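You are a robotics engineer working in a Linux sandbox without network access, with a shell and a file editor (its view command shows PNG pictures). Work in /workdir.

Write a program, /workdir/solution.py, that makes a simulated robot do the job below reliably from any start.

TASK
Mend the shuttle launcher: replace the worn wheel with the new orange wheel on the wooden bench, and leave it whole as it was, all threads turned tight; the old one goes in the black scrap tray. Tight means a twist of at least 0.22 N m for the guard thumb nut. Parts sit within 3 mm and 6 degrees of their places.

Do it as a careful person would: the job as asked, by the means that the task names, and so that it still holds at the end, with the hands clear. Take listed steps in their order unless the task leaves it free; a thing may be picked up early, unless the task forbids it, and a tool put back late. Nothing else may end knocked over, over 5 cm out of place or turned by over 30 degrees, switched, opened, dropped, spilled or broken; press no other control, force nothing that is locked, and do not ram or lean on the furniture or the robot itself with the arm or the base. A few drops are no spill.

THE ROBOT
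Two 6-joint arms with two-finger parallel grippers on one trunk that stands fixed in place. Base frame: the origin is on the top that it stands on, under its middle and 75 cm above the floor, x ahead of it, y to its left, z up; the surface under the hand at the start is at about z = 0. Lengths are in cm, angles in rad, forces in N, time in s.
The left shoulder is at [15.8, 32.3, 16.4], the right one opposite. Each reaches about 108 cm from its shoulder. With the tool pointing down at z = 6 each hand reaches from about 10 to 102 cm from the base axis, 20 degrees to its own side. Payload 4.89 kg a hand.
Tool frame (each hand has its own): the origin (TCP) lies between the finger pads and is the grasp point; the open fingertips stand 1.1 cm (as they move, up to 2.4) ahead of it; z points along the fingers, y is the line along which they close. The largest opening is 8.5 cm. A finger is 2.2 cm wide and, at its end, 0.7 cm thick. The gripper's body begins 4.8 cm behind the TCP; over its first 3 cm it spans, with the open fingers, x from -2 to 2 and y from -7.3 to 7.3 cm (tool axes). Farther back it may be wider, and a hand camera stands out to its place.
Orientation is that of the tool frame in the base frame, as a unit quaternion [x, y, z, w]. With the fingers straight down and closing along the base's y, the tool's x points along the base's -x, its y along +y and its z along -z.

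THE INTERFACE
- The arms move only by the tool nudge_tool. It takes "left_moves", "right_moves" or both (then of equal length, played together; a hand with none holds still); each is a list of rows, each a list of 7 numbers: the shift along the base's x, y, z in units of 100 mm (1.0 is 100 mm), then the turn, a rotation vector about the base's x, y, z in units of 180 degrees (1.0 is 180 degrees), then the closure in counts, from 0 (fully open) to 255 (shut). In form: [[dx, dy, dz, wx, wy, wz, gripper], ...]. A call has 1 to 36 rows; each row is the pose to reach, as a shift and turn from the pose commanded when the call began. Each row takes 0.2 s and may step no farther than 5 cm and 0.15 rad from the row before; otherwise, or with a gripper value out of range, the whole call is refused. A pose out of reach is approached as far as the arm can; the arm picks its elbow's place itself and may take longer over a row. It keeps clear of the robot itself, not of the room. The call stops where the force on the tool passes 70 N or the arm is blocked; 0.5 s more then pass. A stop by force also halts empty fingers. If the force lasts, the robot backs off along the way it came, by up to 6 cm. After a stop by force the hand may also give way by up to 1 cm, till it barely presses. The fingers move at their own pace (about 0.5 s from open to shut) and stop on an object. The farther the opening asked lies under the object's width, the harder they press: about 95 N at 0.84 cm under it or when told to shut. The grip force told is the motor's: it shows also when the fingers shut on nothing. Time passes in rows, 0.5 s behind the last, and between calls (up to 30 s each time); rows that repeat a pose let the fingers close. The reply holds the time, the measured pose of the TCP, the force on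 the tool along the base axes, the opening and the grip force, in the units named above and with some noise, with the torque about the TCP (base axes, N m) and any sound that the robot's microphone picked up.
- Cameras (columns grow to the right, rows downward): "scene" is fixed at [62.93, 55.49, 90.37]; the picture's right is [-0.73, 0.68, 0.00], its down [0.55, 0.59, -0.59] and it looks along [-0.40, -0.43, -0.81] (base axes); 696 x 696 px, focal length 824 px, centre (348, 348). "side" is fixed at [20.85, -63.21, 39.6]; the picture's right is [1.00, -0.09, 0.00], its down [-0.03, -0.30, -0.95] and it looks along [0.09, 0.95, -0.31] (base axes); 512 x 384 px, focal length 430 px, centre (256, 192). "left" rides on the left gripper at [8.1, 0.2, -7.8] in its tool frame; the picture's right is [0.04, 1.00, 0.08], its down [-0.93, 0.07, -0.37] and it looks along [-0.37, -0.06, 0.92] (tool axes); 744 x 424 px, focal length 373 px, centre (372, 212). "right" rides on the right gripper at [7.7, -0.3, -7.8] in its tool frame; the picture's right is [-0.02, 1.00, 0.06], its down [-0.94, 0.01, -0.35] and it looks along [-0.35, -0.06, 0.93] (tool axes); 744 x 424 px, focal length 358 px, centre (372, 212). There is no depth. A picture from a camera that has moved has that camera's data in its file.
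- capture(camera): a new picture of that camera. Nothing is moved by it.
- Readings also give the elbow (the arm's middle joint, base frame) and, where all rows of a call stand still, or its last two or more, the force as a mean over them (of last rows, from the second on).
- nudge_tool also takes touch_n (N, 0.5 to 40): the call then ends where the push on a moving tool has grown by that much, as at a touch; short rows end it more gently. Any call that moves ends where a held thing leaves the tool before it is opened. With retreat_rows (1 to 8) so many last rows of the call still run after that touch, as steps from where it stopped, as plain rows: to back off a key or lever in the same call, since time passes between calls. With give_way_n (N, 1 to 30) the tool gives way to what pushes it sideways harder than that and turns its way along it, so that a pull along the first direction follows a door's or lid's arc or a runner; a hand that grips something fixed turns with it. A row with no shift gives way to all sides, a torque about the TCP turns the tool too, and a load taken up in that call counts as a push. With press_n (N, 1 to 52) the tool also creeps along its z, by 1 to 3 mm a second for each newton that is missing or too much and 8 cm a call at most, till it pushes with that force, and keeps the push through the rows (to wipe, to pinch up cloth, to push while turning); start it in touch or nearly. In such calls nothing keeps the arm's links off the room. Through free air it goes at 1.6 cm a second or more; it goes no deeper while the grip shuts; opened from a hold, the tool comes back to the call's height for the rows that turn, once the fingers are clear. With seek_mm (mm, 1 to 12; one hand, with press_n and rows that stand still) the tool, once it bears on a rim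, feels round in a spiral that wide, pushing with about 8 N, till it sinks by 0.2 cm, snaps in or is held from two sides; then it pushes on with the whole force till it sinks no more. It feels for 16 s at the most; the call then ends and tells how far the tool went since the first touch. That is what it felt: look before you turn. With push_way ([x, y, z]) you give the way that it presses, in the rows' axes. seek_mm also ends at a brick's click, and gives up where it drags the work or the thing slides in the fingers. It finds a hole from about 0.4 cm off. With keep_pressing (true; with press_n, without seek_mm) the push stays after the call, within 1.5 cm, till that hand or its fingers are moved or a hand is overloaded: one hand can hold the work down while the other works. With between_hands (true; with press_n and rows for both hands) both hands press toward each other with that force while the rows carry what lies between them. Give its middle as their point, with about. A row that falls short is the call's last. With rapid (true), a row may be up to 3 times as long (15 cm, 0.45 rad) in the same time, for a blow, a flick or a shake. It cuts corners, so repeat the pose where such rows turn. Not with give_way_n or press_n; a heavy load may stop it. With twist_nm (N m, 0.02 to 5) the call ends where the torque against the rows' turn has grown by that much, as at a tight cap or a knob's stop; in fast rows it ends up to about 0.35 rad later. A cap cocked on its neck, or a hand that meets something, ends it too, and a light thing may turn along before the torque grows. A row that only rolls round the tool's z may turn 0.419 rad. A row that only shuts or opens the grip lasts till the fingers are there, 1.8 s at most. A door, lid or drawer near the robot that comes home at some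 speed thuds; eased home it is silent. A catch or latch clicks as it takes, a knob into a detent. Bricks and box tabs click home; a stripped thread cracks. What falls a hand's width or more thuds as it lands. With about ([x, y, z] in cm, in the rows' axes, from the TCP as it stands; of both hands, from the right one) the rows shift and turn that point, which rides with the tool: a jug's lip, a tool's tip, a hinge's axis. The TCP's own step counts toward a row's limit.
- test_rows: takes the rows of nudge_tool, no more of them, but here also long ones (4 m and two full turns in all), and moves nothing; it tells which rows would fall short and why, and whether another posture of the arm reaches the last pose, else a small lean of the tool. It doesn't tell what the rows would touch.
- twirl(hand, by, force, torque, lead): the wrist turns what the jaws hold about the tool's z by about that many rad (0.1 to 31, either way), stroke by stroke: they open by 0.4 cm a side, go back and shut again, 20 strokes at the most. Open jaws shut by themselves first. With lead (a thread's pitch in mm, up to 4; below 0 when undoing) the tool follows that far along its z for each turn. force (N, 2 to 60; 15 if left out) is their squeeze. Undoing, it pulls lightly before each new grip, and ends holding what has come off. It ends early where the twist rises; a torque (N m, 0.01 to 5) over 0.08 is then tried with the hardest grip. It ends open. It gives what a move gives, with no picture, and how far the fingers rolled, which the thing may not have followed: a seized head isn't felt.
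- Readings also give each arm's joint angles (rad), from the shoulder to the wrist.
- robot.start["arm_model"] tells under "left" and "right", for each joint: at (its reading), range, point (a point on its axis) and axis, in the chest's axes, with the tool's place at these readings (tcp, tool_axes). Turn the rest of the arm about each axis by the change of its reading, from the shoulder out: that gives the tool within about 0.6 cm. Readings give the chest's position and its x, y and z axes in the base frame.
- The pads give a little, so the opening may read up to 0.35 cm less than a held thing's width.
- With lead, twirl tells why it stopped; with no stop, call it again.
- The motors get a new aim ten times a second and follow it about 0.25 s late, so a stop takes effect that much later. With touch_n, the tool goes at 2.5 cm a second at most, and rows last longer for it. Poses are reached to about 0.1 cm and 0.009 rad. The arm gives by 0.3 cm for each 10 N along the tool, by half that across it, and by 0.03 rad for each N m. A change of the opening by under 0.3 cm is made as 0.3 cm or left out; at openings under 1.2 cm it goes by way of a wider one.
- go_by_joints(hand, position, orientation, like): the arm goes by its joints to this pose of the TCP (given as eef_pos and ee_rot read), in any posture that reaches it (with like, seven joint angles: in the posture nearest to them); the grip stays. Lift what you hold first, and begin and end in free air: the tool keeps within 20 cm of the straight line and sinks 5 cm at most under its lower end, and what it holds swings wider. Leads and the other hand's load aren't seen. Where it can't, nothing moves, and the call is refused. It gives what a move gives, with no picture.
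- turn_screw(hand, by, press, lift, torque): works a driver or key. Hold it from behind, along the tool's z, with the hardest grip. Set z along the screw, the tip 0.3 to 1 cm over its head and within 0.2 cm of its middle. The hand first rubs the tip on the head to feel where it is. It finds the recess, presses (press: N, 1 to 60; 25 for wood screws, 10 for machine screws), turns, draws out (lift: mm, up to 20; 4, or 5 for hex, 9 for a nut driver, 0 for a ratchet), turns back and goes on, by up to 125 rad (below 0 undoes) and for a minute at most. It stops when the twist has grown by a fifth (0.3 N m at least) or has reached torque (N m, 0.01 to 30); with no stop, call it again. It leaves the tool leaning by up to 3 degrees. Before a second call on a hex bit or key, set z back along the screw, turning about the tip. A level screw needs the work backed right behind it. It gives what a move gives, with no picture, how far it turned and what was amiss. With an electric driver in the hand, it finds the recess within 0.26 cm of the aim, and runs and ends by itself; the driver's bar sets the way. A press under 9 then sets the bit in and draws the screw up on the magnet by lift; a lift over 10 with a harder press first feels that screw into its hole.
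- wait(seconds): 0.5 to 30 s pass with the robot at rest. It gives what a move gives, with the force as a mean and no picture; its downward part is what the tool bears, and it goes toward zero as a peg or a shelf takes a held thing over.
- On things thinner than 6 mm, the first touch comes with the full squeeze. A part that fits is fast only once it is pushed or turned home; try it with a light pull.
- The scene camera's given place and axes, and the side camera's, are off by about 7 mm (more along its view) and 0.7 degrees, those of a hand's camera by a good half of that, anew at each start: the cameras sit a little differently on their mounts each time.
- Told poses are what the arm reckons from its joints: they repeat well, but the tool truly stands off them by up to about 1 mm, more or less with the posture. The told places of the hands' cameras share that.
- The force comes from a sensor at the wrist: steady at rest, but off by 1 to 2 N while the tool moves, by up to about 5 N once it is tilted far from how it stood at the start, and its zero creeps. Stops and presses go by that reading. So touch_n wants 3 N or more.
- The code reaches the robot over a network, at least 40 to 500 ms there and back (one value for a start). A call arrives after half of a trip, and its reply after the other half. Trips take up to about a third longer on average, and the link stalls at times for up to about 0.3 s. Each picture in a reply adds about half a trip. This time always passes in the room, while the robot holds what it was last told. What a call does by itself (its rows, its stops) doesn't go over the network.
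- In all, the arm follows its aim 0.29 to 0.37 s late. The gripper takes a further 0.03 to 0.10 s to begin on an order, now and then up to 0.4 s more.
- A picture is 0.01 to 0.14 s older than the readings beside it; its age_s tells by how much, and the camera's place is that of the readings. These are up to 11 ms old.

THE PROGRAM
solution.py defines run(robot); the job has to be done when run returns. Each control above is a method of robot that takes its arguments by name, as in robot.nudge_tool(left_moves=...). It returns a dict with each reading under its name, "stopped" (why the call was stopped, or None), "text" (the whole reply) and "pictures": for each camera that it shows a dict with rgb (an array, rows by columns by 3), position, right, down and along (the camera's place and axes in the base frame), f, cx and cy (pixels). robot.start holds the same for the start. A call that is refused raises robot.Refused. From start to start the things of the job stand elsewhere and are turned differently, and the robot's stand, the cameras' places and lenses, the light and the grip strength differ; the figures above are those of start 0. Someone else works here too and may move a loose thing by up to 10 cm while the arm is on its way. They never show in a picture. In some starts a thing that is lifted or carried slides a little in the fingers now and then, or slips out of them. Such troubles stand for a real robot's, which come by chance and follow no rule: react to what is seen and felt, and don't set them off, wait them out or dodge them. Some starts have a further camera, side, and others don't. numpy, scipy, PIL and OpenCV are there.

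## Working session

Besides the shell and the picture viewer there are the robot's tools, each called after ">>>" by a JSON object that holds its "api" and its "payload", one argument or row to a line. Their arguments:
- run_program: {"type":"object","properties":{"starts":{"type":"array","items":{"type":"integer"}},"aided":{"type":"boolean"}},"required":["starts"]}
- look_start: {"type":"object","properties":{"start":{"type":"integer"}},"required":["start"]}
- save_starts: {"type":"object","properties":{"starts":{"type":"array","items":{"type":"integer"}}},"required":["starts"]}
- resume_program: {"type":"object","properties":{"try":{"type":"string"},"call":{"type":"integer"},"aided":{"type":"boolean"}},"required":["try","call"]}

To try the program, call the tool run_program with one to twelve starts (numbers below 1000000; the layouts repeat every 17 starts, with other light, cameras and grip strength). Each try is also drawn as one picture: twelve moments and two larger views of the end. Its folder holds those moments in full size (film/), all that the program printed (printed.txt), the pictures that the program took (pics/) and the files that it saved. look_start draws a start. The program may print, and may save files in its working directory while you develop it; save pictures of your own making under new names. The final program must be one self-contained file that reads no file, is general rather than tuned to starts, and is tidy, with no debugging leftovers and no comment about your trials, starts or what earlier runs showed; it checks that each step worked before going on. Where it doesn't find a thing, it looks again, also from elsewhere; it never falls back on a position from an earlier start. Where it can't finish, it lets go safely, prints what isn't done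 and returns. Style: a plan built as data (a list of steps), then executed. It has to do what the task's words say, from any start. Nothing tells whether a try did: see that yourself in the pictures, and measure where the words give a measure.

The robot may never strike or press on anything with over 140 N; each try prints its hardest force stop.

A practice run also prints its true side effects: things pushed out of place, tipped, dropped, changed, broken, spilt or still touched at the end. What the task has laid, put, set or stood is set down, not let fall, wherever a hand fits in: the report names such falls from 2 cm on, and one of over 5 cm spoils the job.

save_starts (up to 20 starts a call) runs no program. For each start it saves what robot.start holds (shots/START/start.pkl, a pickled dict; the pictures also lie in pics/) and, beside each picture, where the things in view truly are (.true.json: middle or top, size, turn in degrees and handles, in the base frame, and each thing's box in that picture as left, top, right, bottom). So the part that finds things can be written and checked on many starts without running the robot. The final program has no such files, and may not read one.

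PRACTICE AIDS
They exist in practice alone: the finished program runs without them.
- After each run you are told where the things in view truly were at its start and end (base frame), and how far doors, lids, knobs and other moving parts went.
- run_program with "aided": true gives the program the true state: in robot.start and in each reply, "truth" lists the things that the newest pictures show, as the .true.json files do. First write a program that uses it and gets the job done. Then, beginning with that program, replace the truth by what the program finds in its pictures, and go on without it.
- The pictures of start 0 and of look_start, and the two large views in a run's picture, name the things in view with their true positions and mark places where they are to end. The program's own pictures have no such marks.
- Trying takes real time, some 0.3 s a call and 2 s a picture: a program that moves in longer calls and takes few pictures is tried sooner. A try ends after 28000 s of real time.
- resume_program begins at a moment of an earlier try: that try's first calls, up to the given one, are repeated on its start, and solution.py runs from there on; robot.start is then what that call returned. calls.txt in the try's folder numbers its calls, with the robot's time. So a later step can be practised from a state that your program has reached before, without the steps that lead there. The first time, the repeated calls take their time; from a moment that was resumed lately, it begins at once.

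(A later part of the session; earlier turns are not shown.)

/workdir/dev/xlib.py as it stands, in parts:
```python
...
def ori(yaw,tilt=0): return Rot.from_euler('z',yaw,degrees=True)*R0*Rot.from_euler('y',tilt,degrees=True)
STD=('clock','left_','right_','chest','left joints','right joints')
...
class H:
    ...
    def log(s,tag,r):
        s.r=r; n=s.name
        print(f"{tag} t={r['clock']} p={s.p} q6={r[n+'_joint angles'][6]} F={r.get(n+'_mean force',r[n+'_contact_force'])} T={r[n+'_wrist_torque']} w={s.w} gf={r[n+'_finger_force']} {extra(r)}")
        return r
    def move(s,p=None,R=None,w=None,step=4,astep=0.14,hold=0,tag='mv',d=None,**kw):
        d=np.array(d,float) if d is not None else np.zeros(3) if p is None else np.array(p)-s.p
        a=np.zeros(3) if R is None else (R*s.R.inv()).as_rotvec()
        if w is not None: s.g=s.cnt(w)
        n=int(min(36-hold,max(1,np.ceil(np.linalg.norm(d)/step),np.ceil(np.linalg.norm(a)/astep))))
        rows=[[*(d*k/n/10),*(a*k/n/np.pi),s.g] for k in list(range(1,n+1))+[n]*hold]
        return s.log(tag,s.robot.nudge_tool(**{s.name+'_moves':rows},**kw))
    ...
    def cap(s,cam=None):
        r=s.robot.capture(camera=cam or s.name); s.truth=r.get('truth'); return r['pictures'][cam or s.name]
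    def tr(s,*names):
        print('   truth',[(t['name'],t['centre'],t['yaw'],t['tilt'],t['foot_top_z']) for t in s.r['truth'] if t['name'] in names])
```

>>> {"api": "run_program", "payload": {
  "starts": [0],
  "aided": true
}}

```text
start 0: the program ran to its end; ended at 239 s after 33 calls; force stops 0; side effects: the hand isn't clear of launcher nut; launcher nut was turned back after it was tightened; picture: runs/004_start0/film.png
truly, at the start (base frame, cm): wheel guard middle [27.6, 12.0, 11.6], turned -92.0 degrees; orange wheel middle [21.5, -10.5, 1.8], turned 129.0 degrees; wheel flange middle [27.9, 17.8, 7.4], turned -92.0 degrees; orange wheel middle [27.4, 6.2, 5.1], turned -92.0 degrees; wheel flange middle [27.4, 6.2, 7.4], turned -92.0 degrees; guard thumb nut middle [28.2, 25.8, 11.7], turned -92.0 degrees; guard thumb nut middle [27.1, -1.8, 11.7], turned -92.0 degrees; worn wheel middle [27.9, 17.8, 5.1], turned -92.0 degrees; black scrap tray top [26.1, 37.2, 0.4], turned -90.0 degrees; leaflet middle [60.3, 20.2, 12.5], turned -79.0 degrees; light switch rocker middle [78.5, 60.1, 44.3], turned to 7.0 degrees (shut -7.0, open 7.0); scrap tray middle [26.1, 37.2, 1.4], turned -90.0 degrees; thread spool middle [28.1, -23.6, 2.6], turned 106.0 degrees; spool cap middle [35.5, -26.4, 0.8], turned 80.0 degrees
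truly, at the end (base frame, cm): wheel guard middle [27.6, 12.0, 11.6], turned -92.0 degrees; orange wheel middle [21.5, -10.5, 1.8], turned 129.0 degrees; wheel flange middle [27.9, 17.8, 7.4], turned -92.0 degrees; orange wheel middle [27.4, 6.2, 5.1], turned -92.0 degrees; wheel flange middle [27.4, 6.2, 7.4], turned -92.0 degrees; guard thumb nut middle [28.2, 25.8, 11.7], turned -92.0 degrees; guard thumb nut middle [27.1, -1.8, 12.2], turned -31.0 degrees; worn wheel middle [27.9, 17.8, 5.1], turned -92.0 degrees; black scrap tray top [26.1, 37.2, 0.4], turned -90.0 degrees; thread spool middle [28.1, -23.6, 2.6], turned 106.0 degrees; spool cap middle [35.5, -26.4, 0.8], turned 80.0 degrees; bronze ring middle [31.8, -33.2, 0.4], turned 81.0 degrees; hand wheel middle [43.6, -31.1, 1.5], turned 93.0 degrees; spool seat middle [23.2, -36.8, 0.5], turned 58.0 degrees; leaflet middle [60.3, 20.2, 12.5], turned -79.0 degrees; light switch rocker middle [78.5, 60.1, 44.3], turned to 7.0 degrees (shut -7.0, open 7.0)
truly, parts that move: light switch rocker turns from -7 (shut) to 7 (open) degrees: 7 at the start, 7 to 7 on the way, 7 at the end
3] q6=-2.358 F=[0.78, 0.04, -0.26] T=[0.01, 0.06, -0.01] w=4.49 gf=0.0 fingers rolled: -3.142 | strokes: 2
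   truth [('guard thumb nut', [28.2, 25.8, 11.7], -92.0, 0, [10.9, 12.5]), ('guard thumb nut', [27.1, -1.8, 11.8], 150.0, 0, [11.0, 12.6])]
twirl {'by': -3.14, 'lead': -1.25, 'force': 20} t=69.5 p=[27.15 -1.79 13.63] q6=-2.363 F=[-0.26, 0.08, -0.45] T=[-0.01, -0.03, 0.01] w=4.49 gf=0.0 fingers rolled: -3.142 | strokes: 3
   truth [('guard thumb nut', [28.2, 25.8, 11.7], -92.0, 0, [10.9, 12.5]), ('guard thumb nut', [27.1, -1.8, 11.9], -30.0, 0, [11.1, 12.6])]
twirl {'by': -3.14, 'lead': -1.25, 'force': 20} t=97.6 p=[27.13 -1.82 13.71] q6=-2.367 F=[-0.01, 0.23, -0.26] T=[-0.08, 0.0, 0.0] w=4.49 gf=0.1 fingers rolled: -3.142 | strokes: 3
   truth [('guard thumb nut', [28.2, 25.8, 11.7], -92.0, 0, [10.9, 12.5]), ('guard thumb nut', [27.1, -1.8, 11.9], 150.0, 0, [11.2, 12.7])]
twirl {'by': -3.14, 'lead': -1.25, 'force': 20} t=125.3 p=[27.15 -1.81 13.76] q6=-2.363 F=[0.04, 0.12, -0.27] T=[-0.06, 0.02, -0.01] w=4.49 gf=0.1 fingers rolled: -3.142 | strokes: 3
   truth [('guard thumb nut', [28.2, 25.8, 11.7], -92.0, 0, [10.9, 12.5]), ('guard thumb nut', [27.1, -1.8, 12.0], -31.0, 0, [11.2, 12.8])]
twirl {'by': -3.14, 'lead': -1.25, 'force': 20} t=153.4 p=[27.15 -1.77 13.9 ] q6=-2.365 F=[0.41, -0.04, -0.24] T=[-0.01, 0.02, 0.0] w=4.49 gf=0.1 fingers rolled: -3.142 | strokes: 3
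   truth [('guard thumb nut', [28.2, 25.8, 11.7], -92.0, 0, [10.9, 12.5]), ('guard thumb nut', [27.1, -1.8, 12.0], 149.0, 0, [11.3, 12.8])]
twirl {'by': -3.14, 'lead': -1.25, 'force': 20} t=182.1 p=[27.14 -1.78 13.98] q6=-2.361 F=[0.35, 0.09, -0.31] T=[-0.06, 0.09, -0.01] w=4.49 gf=0.0 fingers rolled: -3.142 | strokes: 3
   truth [('guard thumb nut', [28.2, 25.8, 11.7], -92.0, 0, [10.9, 12.5]), ('guard thumb nut', [27.1, -1.8, 12.1], -31.0, 0, [11.3, 12.9])]
twirl {'by': -3.14, 'lead': -1.25, 'force': 20} t=211.2 p=[27.15 -1.78 14.08] q6=-2.363 F=[0.31, 0.2, -0.5] T=[-0.08, 0.05, 0.0] w=4.49 gf=0.1 fingers rolled: -3.142 | strokes: 3
   truth [('guard thumb nut', [28.2, 25.8, 11.7], -92.0, 0, [10.9, 12.5]), ('guard thumb nut', [27.1, -1.8, 12.2], 150.0, 0, [11.4, 12.9])]
twirl {'by': -3.14, 'lead': -1.25, 'force': 20} t=238.9 p=[27.13 -1.81 14.13] q6=-2.375 F=[0.24, 0.64, -0.26] T=[-0.14, 0.01, -0.01] w=4.49 gf=0.1 fingers rolled: -3.142 | strokes: 3
   truth [('guard thumb nut', [28.2, 25.8, 11.7], -92.0, 0, [10.9, 12.5]), ('guard thumb nut', [27.1, -1.8, 12.2], -31.0, 0, [11.5, 13.0])]
```

```bash
cd /workdir; sed -e "s/('guard thumb nut', \[28.2, 25.8, 11.7\], -92.0, 0, \[10.9, 12.5\]), //" runs/004_start0/printed.txt | cut -c1-260 | head -32; ls runs/004_start0/pics
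```

```text
mv t=1.9 p=[27.1  -1.77 17.05] q6=0.789 F=[0.3, 0.1, 0.2] T=[-0.02, 0.05, 0.0] w=4.51 gf=0.0 
w4 t=3.0 p=[27.08 -1.77 17.01] q6=0.789 F=[0.16, 0.19, 0.18] T=[-0.03, 0.03, 0.0] w=4.05 gf=0.0 
w3.5 t=4.1 p=[27.08 -1.77 17.01] q6=0.789 F=[0.18, 0.2, 0.23] T=[-0.07, 0.05, 0.0] w=3.52 gf=0.0 
w3 t=5.1 p=[27.08 -1.77 17.  ] q6=0.789 F=[0.14, 0.2, 0.23] T=[-0.02, 0.01, 0.0] w=3.04 gf=0.0 
w2 t=6.2 p=[27.08 -1.77 17.  ] q6=0.789 F=[0.16, 0.16, 0.2] T=[-0.04, 0.0, 0.0] w=2.05 gf=0.1 
w1.3 t=7.2 p=[27.08 -1.77 17.  ] q6=0.789 F=[0.16, 0.15, 0.24] T=[-0.04, 0.0, -0.01] w=1.32 gf=0.2 
w5 t=8.3 p=[27.08 -1.77 17.  ] q6=0.789 F=[0.15, 0.19, 0.24] T=[-0.04, -0.02, -0.01] w=5.04 gf=0.1 
w4.5 t=9.3 p=[27.08 -1.77 17.  ] q6=0.789 F=[0.16, 0.15, 0.26] T=[-0.02, 0.0, 0.0] w=4.51 gf=0.2 
mv t=13.0 p=[27.15 -1.77 13.13] q6=0.787 F=[0.5, -0.3, 0.5] T=[0.04, 0.04, 0.03] w=4.51 gf=0.4 stopped in row 16 (right hand): the force on the tool changed by as much as was asked; the commanded pose now lies on the row's line, as far along as the tool got
mv t=13.9 p=[27.09 -1.85 13.46] q6=0.787 F=[0.0, -0.1, -0.6] T=[0.03, 0.0, -0.01] w=4.51 gf=0.0 
mv t=15.6 p=[27.09 -1.8  13.48] q6=0.787 F=[0.14, 0.84, 0.06] T=[-0.33, -0.04, 0.09] w=3.04 gf=36.8 
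   truth [('guard thumb nut', [27.1, -1.8, 11.7], -92.0, 0, [10.9, 12.5])]
mv t=16.9 p=[27.1  -1.78 13.42] q6=0.749 F=[0.17, -0.07, 0.63] T=[-0.03, 0.13, -0.11] w=3.04 gf=36.7 
   truth [('guard thumb nut', [27.1, -1.8, 11.7], -90.0, 0, [10.9, 12.5])]
mv t=18.2 p=[27.1  -1.79 13.42] q6=0.709 F=[0.19, 0.31, 0.7] T=[-0.31, -0.07, 0.07] w=3.04 gf=36.7 
   truth [('guard thumb nut', [27.1, -1.8, 11.7], -88.0, 0, [10.9, 12.5])]
mv t=19.4 p=[27.1  -1.79 13.42] q6=0.674 F=[0.23, 0.18, 0.71] T=[-0.21, -0.06, 0.09] w=3.04 gf=36.9 
   truth [('guard thumb nut', [27.1, -1.8, 11.7], -86.0, 0, [10.9, 12.5])]
mv t=20.7 p=[27.1  -1.79 13.41] q6=0.634 F=[0.22, -0.06, 0.65] T=[-0.31, -0.04, 0.07] w=3.04 gf=36.5 
   truth [('guard thumb nut', [27.1, -1.8, 11.7], -84.0, 0, [10.9, 12.5])]
mv t=21.9 p=[27.1  -1.79 13.42] q6=0.59 F=[0.43, -0.08, 0.51] T=[0.1, 0.17, -0.02] w=3.04 gf=36.4 
   truth [('guard thumb nut', [27.1, -1.8, 11.7], -81.0, 0, [10.9, 12.5])]
mv t=23.6 p=[27.1  -1.8  13.42] q6=0.29 F=[0.49, -0.54, 0.26] T=[-0.01, 0.07, 0.03] w=3.04 gf=36.4 
   truth [('guard thumb nut', [27.1, -1.8, 11.7], -64.0, 0, [10.9, 12.5])]
mv t=25.2 p=[27.11 -1.82 13.43] q6=-0.009 F=[0.58, -0.12, 0.08] T=[-0.02, 0.03, 0.03] w=3.04 gf=37.0 
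   truth [('guard thumb nut', [27.1, -1.8, 11.7], -47.0, 0, [11.0, 12.5])]
mv t=26.9 p=[27.12 -1.83 13.43] q6=-0.307 F=[0.59, 0.16, -0.12] T=[-0.09, 0.04, 0.0] w=3.04 gf=36.4 
   truth [('guard thumb nut', [27.1, -1.8, 11.7], -30.0, 0, [11.0, 12.5])]
mv t=27.9 p=[27.12 -1.83 13.43] q6=-0.307 F=[0.44, 0.35, -0.24] T=[-0.07, 0.05, -0.02] w=4.25 gf=0.0 
mv t=30.2 p=[27.12 -1.81 13.42] q6=0.78 F=[0.2, 0.2, 0.1] T=[-0.04, -0.01, 0.0] w=4.25 gf=0.1 
twirl {'by': -3.14, 'lead': -1.25, 'force': 20} t=41.1 p=[27.17 -1.81 13.53] q6=-2.358 F=[0.78, 0.04, -0.26] T=[0.01, 0.06, -0.01] w=4.49 gf=0.0 fingers rolled: -3.142 | strokes: 2
   truth [('guard thumb nut', [27.1, -1.8, 11.8], 150.0, 0, [11.0, 12.6])]
000_left.json
000_left.png
000_right.json
000_right.png
000_scene.json
000_scene.png
000_side.json
000_side.png
002_right.json
002_right.png
014_right.json
014_right.png
016_right.json
016_right.png
046_right.json
046_right.png
```

```bash
cd /workdir && python3 - <<'E'
s=open('dev/xlib.py').read()
s=s.replace("STD=(","T0=time.time()\n_log=open('log.txt','w')\ndef print(*a):\n    _log.write(' '.join(str(x) for x in a)+'\\n'); _log.flush()\nSTD=(")
s=s.replace("{tag} t={r['clock']}","{tag} t={r['clock']}/{time.time()-T0:.0f}")
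s=s.replace("if t['name'] in names])","if t['name'] in names and np.hypot(*(np.array(t['centre'])-s.p)[:2])<6])")
open('dev/xlib.py','w').write(s)
E
cat > dev/x1.py <<'E'
def rows_turn(h,ang,dz,step=0.4,tag='turn',hold=0,**kw):
    n=int(np.ceil(abs(ang)/step))
    rows=[[0,0,dz*k/n/10,0,0,ang*k/n/np.pi,h.g] for k in list(range(1,n+1))+[n]*hold]
    return h.log(tag,h.robot.nudge_tool(**{h.name+'_moves':rows},**kw))
def run(robot):
    h=H(robot,'right')
    h.cap()
    h.move(R=ori(90)); h.move(R=ori(0))
    for k in range(24):
        h.move(w=2.6)
        rows_turn(h,np.pi/2,0.031)
        h.tr('guard thumb nut')
        z=h.p[2]
        r=h.move(d=(0,0,0.3),hold=2,tag='pull')
        h.tr('guard thumb nut')
        if r['right_mean force'][2]>-2: break
        h.move(d=(0,0,-0.3))
        h.move(w=3.8)
        rows_turn(h,-np.pi/2,0)
    h.cap()
    h.move(d=(0,0,3)); h.cap()
    h.move(d=(4,0,0)); h.cap()
E
cat dev/xlib.py dev/x1.py > solution.py; tail -2 runs/004_start0/calls.txt
```

```text
32 238.9 s twirl
33 239.0 s capture
```

>>> {"api": "resume_program", "payload": {
  "try": "004_start0",
  "call": 32,
  "aided": true
}}

```text
start 0: the program ran to its end; ended at 308 s after 59 calls; force stops 0; side effects: launcher nut is still touched; picture: runs/005_start0/film.png
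truly, at the start (base frame, cm): wheel guard middle [27.6, 12.0, 11.6], turned -92.0 degrees; orange wheel middle [21.5, -10.5, 1.8], turned 129.0 degrees; wheel flange middle [27.9, 17.8, 7.4], turned -92.0 degrees; orange wheel middle [27.4, 6.2, 5.1], turned -92.0 degrees; wheel flange middle [27.4, 6.2, 7.4], turned -92.0 degrees; guard thumb nut middle [28.2, 25.8, 11.7], turned -92.0 degrees; guard thumb nut middle [27.1, -1.8, 11.7], turned -92.0 degrees; worn wheel middle [27.9, 17.8, 5.1], turned -92.0 degrees; black scrap tray top [26.1, 37.2, 0.4], turned -90.0 degrees; leaflet middle [60.3, 20.2, 12.5], turned -79.0 degrees; light switch rocker middle [78.5, 60.1, 44.3], turned to 7.0 degrees (shut -7.0, open 7.0); scrap tray middle [26.1, 37.2, 1.4], turned -90.0 degrees; thread spool middle [28.1, -23.6, 2.6], turned 106.0 degrees; spool cap middle [35.5, -26.4, 0.8], turned 80.0 degrees
truly, at the end (base frame, cm): wheel guard middle [27.6, 12.0, 11.6], turned -92.0 degrees; orange wheel middle [21.5, -10.5, 1.8], turned 129.0 degrees; wheel flange middle [27.9, 17.8, 7.4], turned -92.0 degrees; orange wheel middle [27.4, 6.2, 5.1], turned -92.0 degrees; wheel flange middle [27.4, 6.2, 7.4], turned -92.0 degrees; guard thumb nut middle [28.2, 25.8, 11.7], turned -92.0 degrees; guard thumb nut middle [31.1, -1.8, 15.8], turned 59.0 degrees; worn wheel middle [27.9, 17.8, 5.1], turned -92.0 degrees; black scrap tray top [26.1, 37.2, 0.4], turned -90.0 degrees; thread spool middle [28.1, -23.6, 2.6], turned 106.0 degrees; spool cap middle [35.5, -26.4, 0.8], turned 80.0 degrees; bronze ring middle [31.8, -33.2, 0.4], turned 81.0 degrees; hand wheel middle [43.6, -31.1, 1.5], turned 93.0 degrees; leaflet middle [60.3, 20.2, 12.5], turned -79.0 degrees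; spool seat middle [23.2, -36.8, 0.5], turned 58.0 degrees; light switch rocker middle [78.5, 60.1, 44.3], turned to 7.0 degrees (shut -7.0, open 7.0)
truly, parts that move: light switch rocker turns from -7 (shut) to 7 (open) degrees: 7 at the start, 7 to 7 on the way, 7 at the end
```

```bash
cd /workdir; d=$(ls -d runs/* | tail -1); echo $d; ls $d/pics | grep png; cut -c1-200 $d/log.txt | head -10; echo ...; grep -c pull $d/log.txt; cut -c1-200 $d/log.txt | tail -15
```

```text
runs/005_start0
047_right.png
105_right.png
107_right.png
109_right.png
mv t=242.1/190 p=[27.13 -1.81 14.17] q6=-0.787 F=[0.1, -0.3, -0.1] T=[0.03, 0.02, 0.01] w=4.51 gf=0.1 
mv t=245.1/191 p=[27.13 -1.83 14.12] q6=0.787 F=[0.2, 0.1, -0.4] T=[-0.02, 0.02, 0.02] w=4.51 gf=0.1 
mv t=246.2/192 p=[27.13 -1.81 14.14] q6=0.787 F=[0.15, 0.43, 0.05] T=[-0.05, 0.0, 0.0] w=3.04 gf=32.8 
turn t=247.7/194 p=[27.14 -1.79 14.17] q6=-0.787 F=[0.4, 0.2, 0.2] T=[-0.06, 0.01, -0.01] w=3.04 gf=32.7 
   truth [('guard thumb nut', [27.1, -1.8, 12.3], 60.0, 0, [11.5, 13.0])]
pull t=248.9/195 p=[27.14 -1.8  14.18] q6=-0.787 F=[1.28, 1.23, -8.69] T=[0.01, -0.04, 0.04] w=3.04 gf=32.5 
   truth [('guard thumb nut', [27.1, -1.8, 12.3], 60.0, 0, [11.5, 13.0])]
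mv t=249.7/196 p=[27.14 -1.79 14.17] q6=-0.787 F=[-0.4, -0.6, -0.3] T=[-0.07, 0.02, 0.04] w=3.04 gf=32.2 
mv t=250.8/196 p=[27.14 -1.79 14.17] q6=-0.787 F=[0.06, 0.04, -0.27] T=[-0.02, -0.01, 0.01] w=3.85 gf=0.0 
turn t=252.2/197 p=[27.13 -1.81 14.23] q6=0.787 F=[-0.2, 0.1, -0.2] T=[-0.03, -0.04, -0.02] w=3.85 gf=0.1 
...
9
mv t=296.1/234 p=[27.12 -1.81 14.35] q6=0.787 F=[0.18, -0.27, -0.1] T=[-0.02, 0.06, 0.01] w=3.04 gf=37.5 
turn t=297.6/236 p=[27.14 -1.82 14.38] q6=-0.785 F=[0.4, 0.2, 0.3] T=[-0.05, 0.01, -0.01] w=3.04 gf=36.5 
   truth [('guard thumb nut', [27.1, -1.8, 12.5], -31.0, 0, [11.7, 13.3])]
pull t=298.8/237 p=[27.14 -1.82 14.38] q6=-0.784 F=[1.03, 1.37, -8.78] T=[-0.04, -0.04, 0.03] w=3.04 gf=36.5 
   truth [('guard thumb nut', [27.1, -1.8, 12.5], -31.0, 0, [11.7, 13.3])]
mv t=299.6/238 p=[27.14 -1.82 14.38] q6=-0.784 F=[-0.7, -0.5, -0.1] T=[-0.07, -0.02, 0.03] w=3.04 gf=36.9 
mv t=300.7/238 p=[27.15 -1.82 14.38] q6=-0.784 F=[-0.21, 0.16, -0.32] T=[-0.06, -0.04, 0.01] w=3.85 gf=0.2 
turn t=302.1/239 p=[27.14 -1.82 14.35] q6=0.789 F=[0.4, 0.2, -0.2] T=[-0.05, 0.06, 0.0] w=3.85 gf=0.0 
mv t=303.2/240 p=[27.14 -1.81 14.37] q6=0.787 F=[0.35, 0.46, 0.11] T=[-0.07, 0.05, -0.02] w=3.04 gf=36.9 
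turn t=304.6/242 p=[27.15 -1.81 14.44] q6=-0.782 F=[0.0, 0.5, -0.1] T=[-0.11, 0.0, 0.02] w=3.04 gf=36.2 
   truth [('guard thumb nut', [27.1, -1.8, 12.6], 59.0, 0, [11.8, 13.4])]
pull t=305.9/243 p=[27.11 -1.8  14.7 ] q6=-0.78 F=[0.32, 0.11, -0.44] T=[-0.03, 0.06, 0.01] w=3.04 gf=36.5 
   truth [('guard thumb nut', [27.1, -1.8, 12.8], 59.0, 0, [12.1, 13.6])]
mv t=306.8/244 p=[27.08 -1.83 17.74] q6=-0.78 F=[0.1, 0.1, -0.8] T=[-0.01, -0.02, 0.0] w=3.04 gf=37.0 
mv t=307.8/246 p=[31.18 -1.82 17.73] q6=-0.843 F=[-0.1, -0.1, -0.3] T=[-0.03, -0.04, 0.0] w=3.04 gf=37.0 
```

```bash
cd /workdir && cat > dev/mont.py <<'E'
import sys
from PIL import Image, ImageDraw
out=sys.argv[1]; cols=int(sys.argv[2]); sc=float(sys.argv[3]); fs=sys.argv[4:]
ims=[Image.open(f).convert('RGB') for f in fs]
w=int(max(i.width for i in ims)*sc); h=int(max(i.height for i in ims)*sc)
M=Image.new('RGB',(w*cols,h*((len(ims)+cols-1)//cols)))
for k,(im,f) in enumerate(zip(ims,fs)):
    im=im.resize((int(im.width*sc),int(im.height*sc)),Image.LANCZOS)
    ImageDraw.Draw(im).text((3,3),'/'.join(p for p in f.split('/') if p not in('runs','pics','shots')),fill=(0,255,0))
    M.paste(im,((k%cols)*w,(k//cols)*h))
M.save(out,quality=88)
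E
python3 dev/mont.py v/a.jpg 2 1 runs/004_start0/pics/016_right.png runs/005_start0/pics/10[579]_right.png
```

```text
(no output)
```

View /workdir/v/a.jpg

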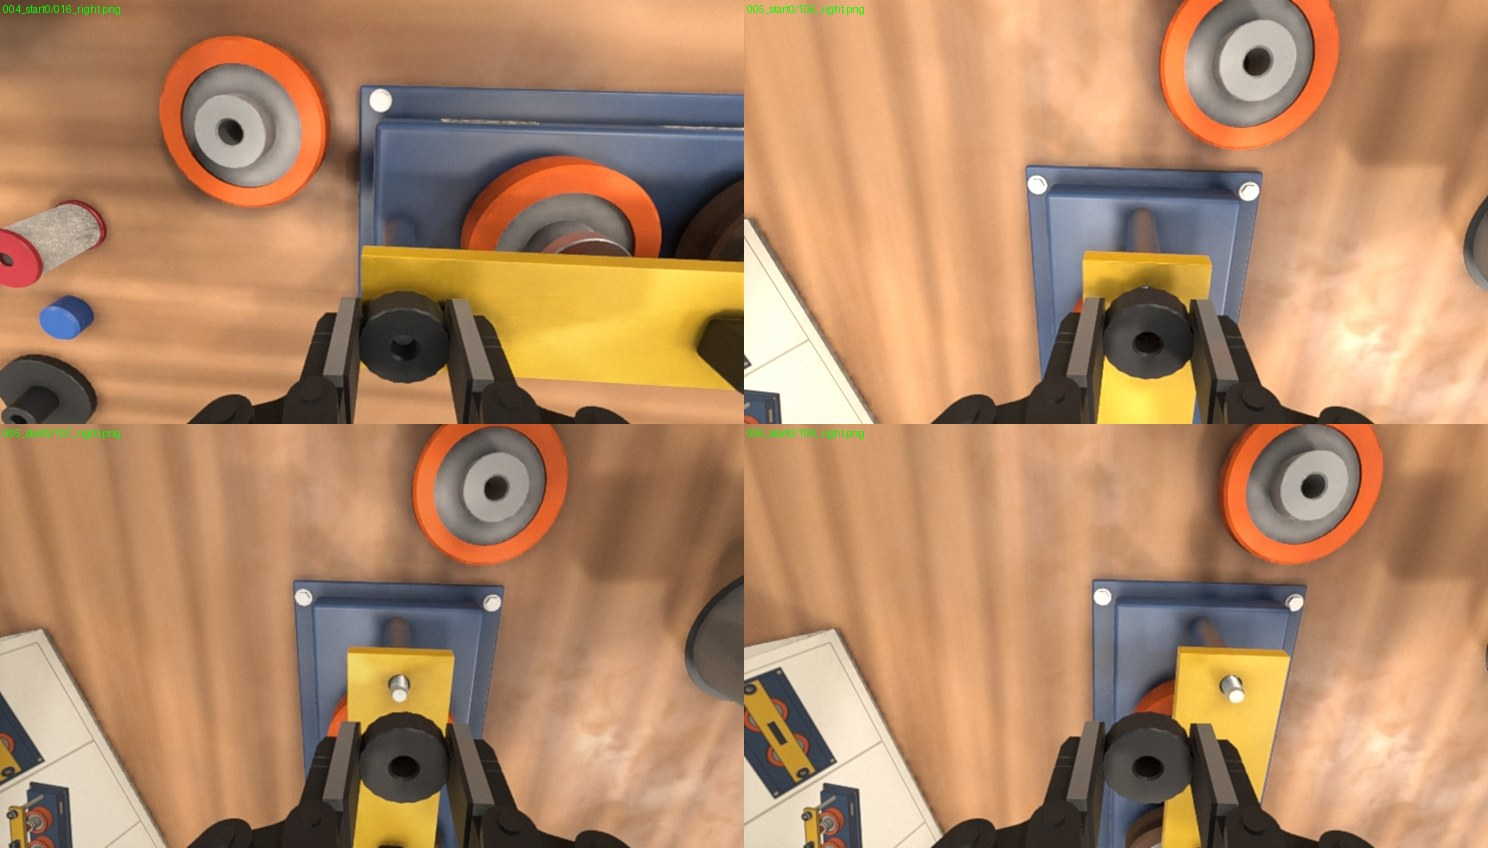

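```bash
cd /workdir && cat >> dev/xlib.py <<'E'
def rows_turn(h,ang,dz,step=0.4,tag='turn',hold=0,**kw):
    n=int(np.ceil(abs(ang)/step))
    rows=[[0,0,dz*k/n/10,0,0,ang*k/n/np.pi,h.g] for k in list(range(1,n+1))+[n]*hold]
    return h.log(tag,h.robot.nudge_tool(**{h.name+'_moves':rows},**kw))
def extra(r): return ' | '.join(l for l in r['text'].split('\n') if not l.startswith(STD)).replace("the force on the tool changed by as much as was asked; the commanded pose now lies on the row's line, as far along as the tool got","TOUCH")
E
cat > dev/x1.py <<'E'
def run(robot):
    h=H(robot,'right'); N='guard thumb nut'
    c=np.array([27.13,-1.81,0])
    for off in (0.5,0.3,0.2,0.1,-0.1,-0.2,0):
        h.move(c+(off,0,15.2),R=ori(90),tag=f'off {off}')
        h.move(d=(0,0,-1.6),step=0.1,touch_n=4); h.tr(N)
    h.move(hold=4,press_n=6,tag='press'); h.tr(N)
    for k in range(3):
        rows_turn(h,-1.0,0,press_n=6); h.tr(N)
    h.move(d=(0,0,0.5),hold=2,tag='pull'); h.tr(N)
    h.move(d=(0,0,-0.3),hold=2)
    h.move(w=3.9)
    rows_turn(h,h.r['right_joint angles'][6]+2.9,0)
    for k in range(9):
        h.move(w=2.3)
        r=rows_turn(h,-5.8,-0.115,twist_nm=0.25); h.tr(N)
        if r['stopped']: break
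        h.move(w=3.9)
        try: rows_turn(h,5.8,0,step=1.2,rapid=True)
        except robot.Refused as e:
            print(e); rows_turn(h,5.8,0)
    print(r['stopped'])
    for k in range(3): h.move(hold=1)
    for k in range(10): rows_turn(h,-0.015,0,hold=1); h.tr(N)
E
cat dev/xlib.py dev/x1.py > solution.py
```

```text
(no output)
```

>>> {"api": "resume_program", "payload": {
  "try": "005_start0",
  "call": 58,
  "aided": true
}}

```text
start 0: the program ran to its end; ended at 332 s after 37 calls; force stops 0; side effects: launcher guard is still touched; launcher nut is still touched; launcher nut was turned back after it was tightened; picture: runs/006_start0/film.png
truly, at the start (base frame, cm): wheel guard middle [27.6, 12.0, 11.6], turned -92.0 degrees; orange wheel middle [21.5, -10.5, 1.8], turned 129.0 degrees; wheel flange middle [27.9, 17.8, 7.4], turned -92.0 degrees; orange wheel middle [27.4, 6.2, 5.1], turned -92.0 degrees; wheel flange middle [27.4, 6.2, 7.4], turned -92.0 degrees; guard thumb nut middle [28.2, 25.8, 11.7], turned -92.0 degrees; guard thumb nut middle [27.1, -1.8, 11.7], turned -92.0 degrees; worn wheel middle [27.9, 17.8, 5.1], turned -92.0 degrees; black scrap tray top [26.1, 37.2, 0.4], turned -90.0 degrees; leaflet middle [60.3, 20.2, 12.5], turned -79.0 degrees; light switch rocker middle [78.5, 60.1, 44.3], turned to 7.0 degrees (shut -7.0, open 7.0); scrap tray middle [26.1, 37.2, 1.4], turned -90.0 degrees; thread spool middle [28.1, -23.6, 2.6], turned 106.0 degrees; spool cap middle [35.5, -26.4, 0.8], turned 80.0 degrees
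truly, at the end (base frame, cm): wheel guard middle [27.6, 12.0, 11.6], turned -92.0 degrees; orange wheel middle [21.5, -10.5, 1.8], turned 129.0 degrees; wheel flange middle [27.9, 17.8, 7.4], turned -92.0 degrees; orange wheel middle [27.4, 6.2, 5.1], turned -92.0 degrees; wheel flange middle [27.4, 6.2, 7.4], turned -92.0 degrees; guard thumb nut middle [28.2, 25.8, 11.7], turned -92.0 degrees; guard thumb nut middle [27.1, -1.8, 12.3], turned -117.0 degrees; worn wheel middle [27.9, 17.8, 5.1], turned -92.0 degrees; black scrap tray top [26.1, 37.2, 0.4], turned -90.0 degrees; thread spool middle [28.1, -23.6, 2.6], turned 106.0 degrees; spool cap middle [35.5, -26.4, 0.8], turned 80.0 degrees; bronze ring middle [31.8, -33.2, 0.4], turned 81.0 degrees; hand wheel middle [43.6, -31.1, 1.5], turned 93.0 degrees; spool seat middle [23.2, -36.8, 0.5], turned 58.0 degrees; leaflet middle [60.3, 20.2, 12.5], turned -79.0 degrees; light switch rocker middle [78.5, 60.1, 44.3], turned to 7.0 degrees (shut -7.0, open 7.0)
truly, parts that move: light switch rocker turns from -7 (shut) to 7 (open) degrees: 7 at the start, 7 to 7 on the way, 7 at the end
```

```bash
cd /workdir; d=$(ls -d runs/* | tail -1); echo $d; cat > dev/sl.sh <<'E'
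#!/bin/bash
d=${1:-$(ls -d /workdir/runs/* | tail -1)}
python3 - $d <<'P'
import sys,re
s=open(sys.argv[1]+'/log.txt').read()
s=s.replace('\n   truth',' TR').replace("'guard thumb nut', ",'').replace(', ',',')
s=re.sub(' +',' ',s)
print(s)
P
E
chmod +x dev/sl.sh; dev/sl.sh | cut -c1-330
```

```text
runs/006_start0
off 0.5 t=273.1/54 p=[27.54 -1.8 15.1 ] q6=-0.792 F=[-2.4,0.9,-1.7] T=[-0.07,0.03,-0.03] w=3.85 gf=1.1 
mv t=274.6/55 p=[27.55 -1.8 15.04] q6=-0.792 F=[-0.7,0.4,-0.8] T=[-0.03,0.07,0.0] w=3.85 gf=0.4 stopped in row 4 (right hand): TOUCH TR [([27.1,-1.8,12.4],-29.0,0,[11.6,13.1])]
off 0.3 t=275.4/56 p=[27.55 -1.85 15.24] q6=-0.792 F=[0.0,0.4,-0.3] T=[-0.09,0.0,-0.01] w=3.85 gf=0.1 
mv t=279.4/58 p=[27.52 -1.81 13.67] q6=-0.792 F=[0.1,-0.1,0.6] T=[0.0,0.01,0.04] w=3.85 gf=0.2 TR [([27.1,-1.8,12.4],-29.0,0,[11.6,13.1])]
off 0.2 t=280.3/59 p=[27.33 -1.85 15.21] q6=-0.78 F=[0.4,0.7,-0.1] T=[-0.12,0.05,-0.01] w=3.85 gf=0.1 
mv t=284.1/61 p=[27.3 -1.86 13.53] q6=-0.78 F=[0.3,0.6,0.3] T=[-0.11,0.05,-0.01] w=3.85 gf=0.5 TR [([27.1,-1.8,12.4],-29.0,0,[11.6,13.1])]
off 0.1 t=285.0/61 p=[27.28 -1.78 15.25] q6=-0.787 F=[-0.2,0.7,-0.5] T=[-0.13,-0.05,0.01] w=3.85 gf=0.3 
mv t=288.9/63 p=[27.21 -1.79 13.64] q6=-0.787 F=[-0.1,0.1,0.0] T=[-0.04,-0.02,0.01] w=3.85 gf=0.1 TR [([27.1,-1.8,12.4],-29.0,0,[11.6,13.1])]
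off -0.1 t=289.7/64 p=[27.05 -1.81 15.23] q6=-0.784 F=[0.3,0.5,-0.1] T=[-0.09,-0.01,-0.01] w=3.85 gf=0.0 
mv t=293.6/66 p=[27.1 -1.87 13.58] q6=-0.785 F=[0.4,0.3,0.1] T=[-0.05,0.04,0.02] w=3.85 gf=0.0 TR [([27.1,-1.8,12.4],-29.0,0,[11.6,13.1])]
off -0.2 t=294.4/67 p=[26.92 -1.73 15.2 ] q6=-0.775 F=[0.3,0.2,-0.2] T=[-0.04,0.04,0.0] w=3.85 gf=0.0 
mv t=298.3/68 p=[26.91 -1.72 13.65] q6=-0.777 F=[0.1,0.4,0.1] T=[-0.07,0.01,0.03] w=3.85 gf=0.3 TR [([27.1,-1.8,12.4],-29.0,0,[11.6,13.1])]
off 0 t=299.1/69 p=[27.12 -1.79 15.2 ] q6=-0.785 F=[0.1,0.4,-0.4] T=[-0.08,0.01,0.0] w=3.85 gf=0.1 
mv t=303.0/71 p=[27.1 -1.78 13.53] q6=-0.785 F=[0.0,0.2,0.3] T=[-0.04,-0.02,-0.02] w=3.85 gf=0.8 TR [([27.1,-1.8,12.4],-29.0,0,[11.6,13.1])]
press t=304.6/74 p=[27.13 -1.82 13.23] q6=-0.785 F=[-0.86,-0.67,4.27] T=[-0.09,0.04,-0.01] w=3.85 gf=0.6 TR [([27.1,-1.8,12.4],-29.0,0,[11.6,13.1])]
turn t=305.9/76 p=[27.13 -1.83 13.23] q6=0.222 F=[-0.5,-0.4,8.1] T=[-0.09,-0.03,0.12] w=3.85 gf=1.2 TR [([27.1,-1.8,12.4],-29.0,0,[11.6,13.1])]
turn t=307.1/77 p=[27.08 -1.87 13.22] q6=1.22 F=[-1.3,0.0,7.0] T=[-0.01,0.06,0.09] w=3.85 gf=0.5 TR [([27.1,-1.8,12.4],-29.0,0,[11.6,13.1])]
turn t=308.4/79 p=[27.16 -1.8 13.23] q6=2.22 F=[-0.2,-0.3,6.4] T=[0.02,0.12,0.1] w=3.85 gf=1.2 TR [([27.1,-1.8,12.4],-29.0,0,[11.6,13.1])]
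pull t=309.6/80 p=[27.11 -1.85 13.53] q6=2.218 F=[0.14,-0.04,-0.27] T=[-0.04,0.0,0.0] w=3.85 gf=0.1 TR [([27.1,-1.8,12.4],-29.0,0,[11.6,13.1])]
mv t=310.9/82 p=[27.14 -1.85 13.22] q6=2.217 F=[0.11,0.19,0.03] T=[-0.04,0.02,0.0] w=3.85 gf=0.3 
mv t=311.7/83 p=[27.14 -1.85 13.22] q6=2.217 F=[0.07,0.24,0.14] T=[-0.04,0.03,0.01] w=3.85 gf=0.1 
turn t=315.0/86 p=[27.12 -1.84 13.23] q6=-2.901 F=[0.7,0.1,0.3] T=[-0.01,0.06,0.02] w=3.85 gf=0.1 
mv t=316.6/88 p=[27.09 -1.84 13.33] q6=-2.896 F=[0.0,0.47,2.8] T=[-0.11,0.02,-0.01] w=3.04 gf=56.4 
turn t=318.4/91 p=[27.09 -1.79 13.31] q6=-1.504 F=[-0.5,1.0,-0.3] T=[-0.11,0.03,-0.03] w=3.04 gf=56.6 stopped in row 5 (right hand): the torque grew by the amount asked; the commanded pose is now the measured one TR [([27.1,-1.8,12.3],-109.0,0,[11.6,13.1])]
stopped in row 5 (right hand): the torque grew by the amount asked; the commanded pose is now the measured one
mv t=319.5/93 p=[27.09 -1.8 13.31] q6=-1.513 F=[-0.05,0.0,-0.07] T=[-0.09,0.02,-0.04] w=3.04 gf=56.1 
mv t=320.5/95 p=[27.09 -1.8 13.31] q6=-1.513 F=[0.0,0.01,-0.19] T=[-0.08,0.03,-0.01] w=3.04 gf=56.2 
mv t=321.6/97 p=[27.09 -1.8 13.31] q6=-1.513 F=[-0.05,-0.04,-0.2] T=[-0.08,0.01,0.0] w=3.04 gf=56.1 
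turn t=322.6/99 p=[27.09 -1.79 13.31] q6=-1.503 F=[0.2,0.1,-0.2] T=[-0.08,0.02,0.04] w=3.04 gf=56.5 TR [([27.1,-1.8,12.3],-109.0,0,[11.6,13.1])]
turn t=323.7/101 p=[27.09 -1.79 13.31] q6=-1.487 F=[0.3,0.3,0.6] T=[-0.07,0.02,0.06] w=3.04 gf=55.7 TR [([27.1,-1.8,12.3],-110.0,0,[11.6,13.1])]
turn t=324.7/103 p=[27.09 -1.79 13.31] q6=-1.471 F=[0.6,0.2,0.4] T=[-0.05,0.05,0.06] w=3.04 gf=56.0 TR [([27.1,-1.8,12.3],-111.0,0,[11.6,13.1])]
turn t=325.8/105 p=[27.09 -1.79 13.31] q6=-1.452 F=[-0.1,-0.2,-0.1] T=[-0.01,-0.03,0.06] w=3.04 gf=56.4 TR [([27.1,-1.8,12.3],-112.0,0,[11.6,13.1])]
turn t=326.8/107 p=[27.09 -1.79 13.31] q6=-1.44 F=[-0.2,0.1,0.0] T=[-0.04,-0.05,0.06] w=3.04 gf=56.1 TR [([27.1,-1.8,12.3],-113.0,0,[11.6,13.1])]
turn t=327.9/109 p=[27.09 -1.79 13.31] q6=-1.424 F=[0.2,0.2,0.4] T=[-0.06,0.0,0.08] w=3.04 gf=56.5 TR [([27.1,-1.8,12.3],-114.0,0,[11.6,13.1])]
turn t=328.9/111 p=[27.1 -1.79 13.31] q6=-1.407 F=[-0.3,0.7,-0.1] T=[-0.14,-0.04,0.0] w=3.04 gf=56.2 TR [([27.1,-1.8,12.3],-115.0,0,[11.6,13.1])]
turn t=330.0/113 p=[27.1 -1.79 13.31] q6=-1.396 F=[-0.4,0.3,0.2] T=[-0.09,-0.05,0.12] w=3.04 gf=56.1 TR [([27.1,-1.8,12.3],-115.0,0,[11.6,13.1])]
turn t=331.0/115 p=[27.1 -1.79 13.31] q6=-1.381 F=[-0.2,0.1,0.0] T=[-0.05,-0.03,0.08] w=3.04 gf=56.7 TR [([27.1,-1.8,12.3],-116.0,0,[11.6,13.1])]
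turn t=332.1/117 p=[27.1 -1.79 13.31] q6=-1.365 F=[0.4,0.0,-0.1] T=[-0.04,0.03,0.08] w=3.04 gf=56.1 TR [([27.1,-1.8,12.3],-117.0,0,[11.6,13.1])]
```

```bash
cd /workdir && tail -3 runs/005_start0/calls.txt; python3 - <<'E'
s=open('dev/x1.py').read()
s=s.replace("""    for k in range(9):
        h.move(w=2.3)
        r=rows_turn(h,-5.8,-0.115,twist_nm=0.25); h.tr(N)
        if r['stopped']: break
        h.move(w=3.9)
        try: rows_turn(h,5.8,0,step=1.2,rapid=True)
        except robot.Refused as e:
            print(e); rows_turn(h,5.8,0)
""","""    for k in range(14):
        h.move(w=2.6)
        r=rows_turn(h,-5.8,-0.115,twist_nm=0.25 if k<2 else 0.35,step=0.4 if k<4 else 0.2); h.tr(N)
        if r['stopped'] and h.p[2]<13.6: break
        h.move(w=3.9)
        a=h.r['right_joint angles'][6]+2.9
        try: rows_turn(h,a,0,step=1.2,rapid=True)
        except robot.Refused as e:
            print(e); rows_turn(h,a,0)
""").replace("range(10)","range(6)").replace("for k in range(3): h.move(hold=1)","h.move(hold=1)")
open('dev/x1.py','w').write(s)
E
cat dev/xlib.py dev/x1.py > solution.py
```

```text
89 306.9 s capture
90 307.8 s nudge_tool
91 307.9 s capture
```

>>> {"api": "resume_program", "payload": {
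  "try": "005_start0",
  "call": 82,
  "aided": true
}}

```text
start 0: the program ran to its end; ended at 442 s after 61 calls; force stops 0; side effects: launcher guard is still touched; launcher nut is still touched; picture: runs/007_start0/film.png
truly, at the start (base frame, cm): wheel guard middle [27.6, 12.0, 11.6], turned -92.0 degrees; orange wheel middle [21.5, -10.5, 1.8], turned 129.0 degrees; wheel flange middle [27.9, 17.8, 7.4], turned -92.0 degrees; orange wheel middle [27.4, 6.2, 5.1], turned -92.0 degrees; wheel flange middle [27.4, 6.2, 7.4], turned -92.0 degrees; guard thumb nut middle [28.2, 25.8, 11.7], turned -92.0 degrees; guard thumb nut middle [27.1, -1.8, 11.7], turned -92.0 degrees; worn wheel middle [27.9, 17.8, 5.1], turned -92.0 degrees; black scrap tray top [26.1, 37.2, 0.4], turned -90.0 degrees; leaflet middle [60.3, 20.2, 12.5], turned -79.0 degrees; light switch rocker middle [78.5, 60.1, 44.3], turned to 7.0 degrees (shut -7.0, open 7.0); scrap tray middle [26.1, 37.2, 1.4], turned -90.0 degrees; thread spool middle [28.1, -23.6, 2.6], turned 106.0 degrees; spool cap middle [35.5, -26.4, 0.8], turned 80.0 degrees
truly, at the end (base frame, cm): wheel guard middle [27.6, 12.0, 11.6], turned -92.0 degrees; orange wheel middle [21.5, -10.5, 1.8], turned 129.0 degrees; wheel flange middle [27.9, 17.8, 7.4], turned -92.0 degrees; orange wheel middle [27.4, 6.2, 5.1], turned -92.0 degrees; wheel flange middle [27.4, 6.2, 7.4], turned -92.0 degrees; guard thumb nut middle [28.2, 25.8, 11.7], turned -92.0 degrees; guard thumb nut middle [27.1, -1.8, 11.7], turned -90.0 degrees; worn wheel middle [27.9, 17.8, 5.1], turned -92.0 degrees; black scrap tray top [26.1, 37.2, 0.4], turned -90.0 degrees; thread spool middle [28.1, -23.6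, 2.6], turned 106.0 degrees; spool cap middle [35.5, -26.4, 0.8], turned 80.0 degrees; bronze ring middle [31.8, -33.2, 0.4], turned 81.0 degrees; hand wheel middle [43.6, -31.1, 1.5], turned 93.0 degrees; spool seat middle [23.2, -36.8, 0.5], turned 58.0 degrees; leaflet middle [60.3, 20.2, 12.5], turned -79.0 degrees; light switch rocker middle [78.5, 60.1, 44.3], turned to 7.0 degrees (shut -7.0, open 7.0)
truly, parts that move: light switch rocker turns from -7 (shut) to 7 (open) degrees: 7 at the start, 7 to 7 on the way, 7 at the end
```

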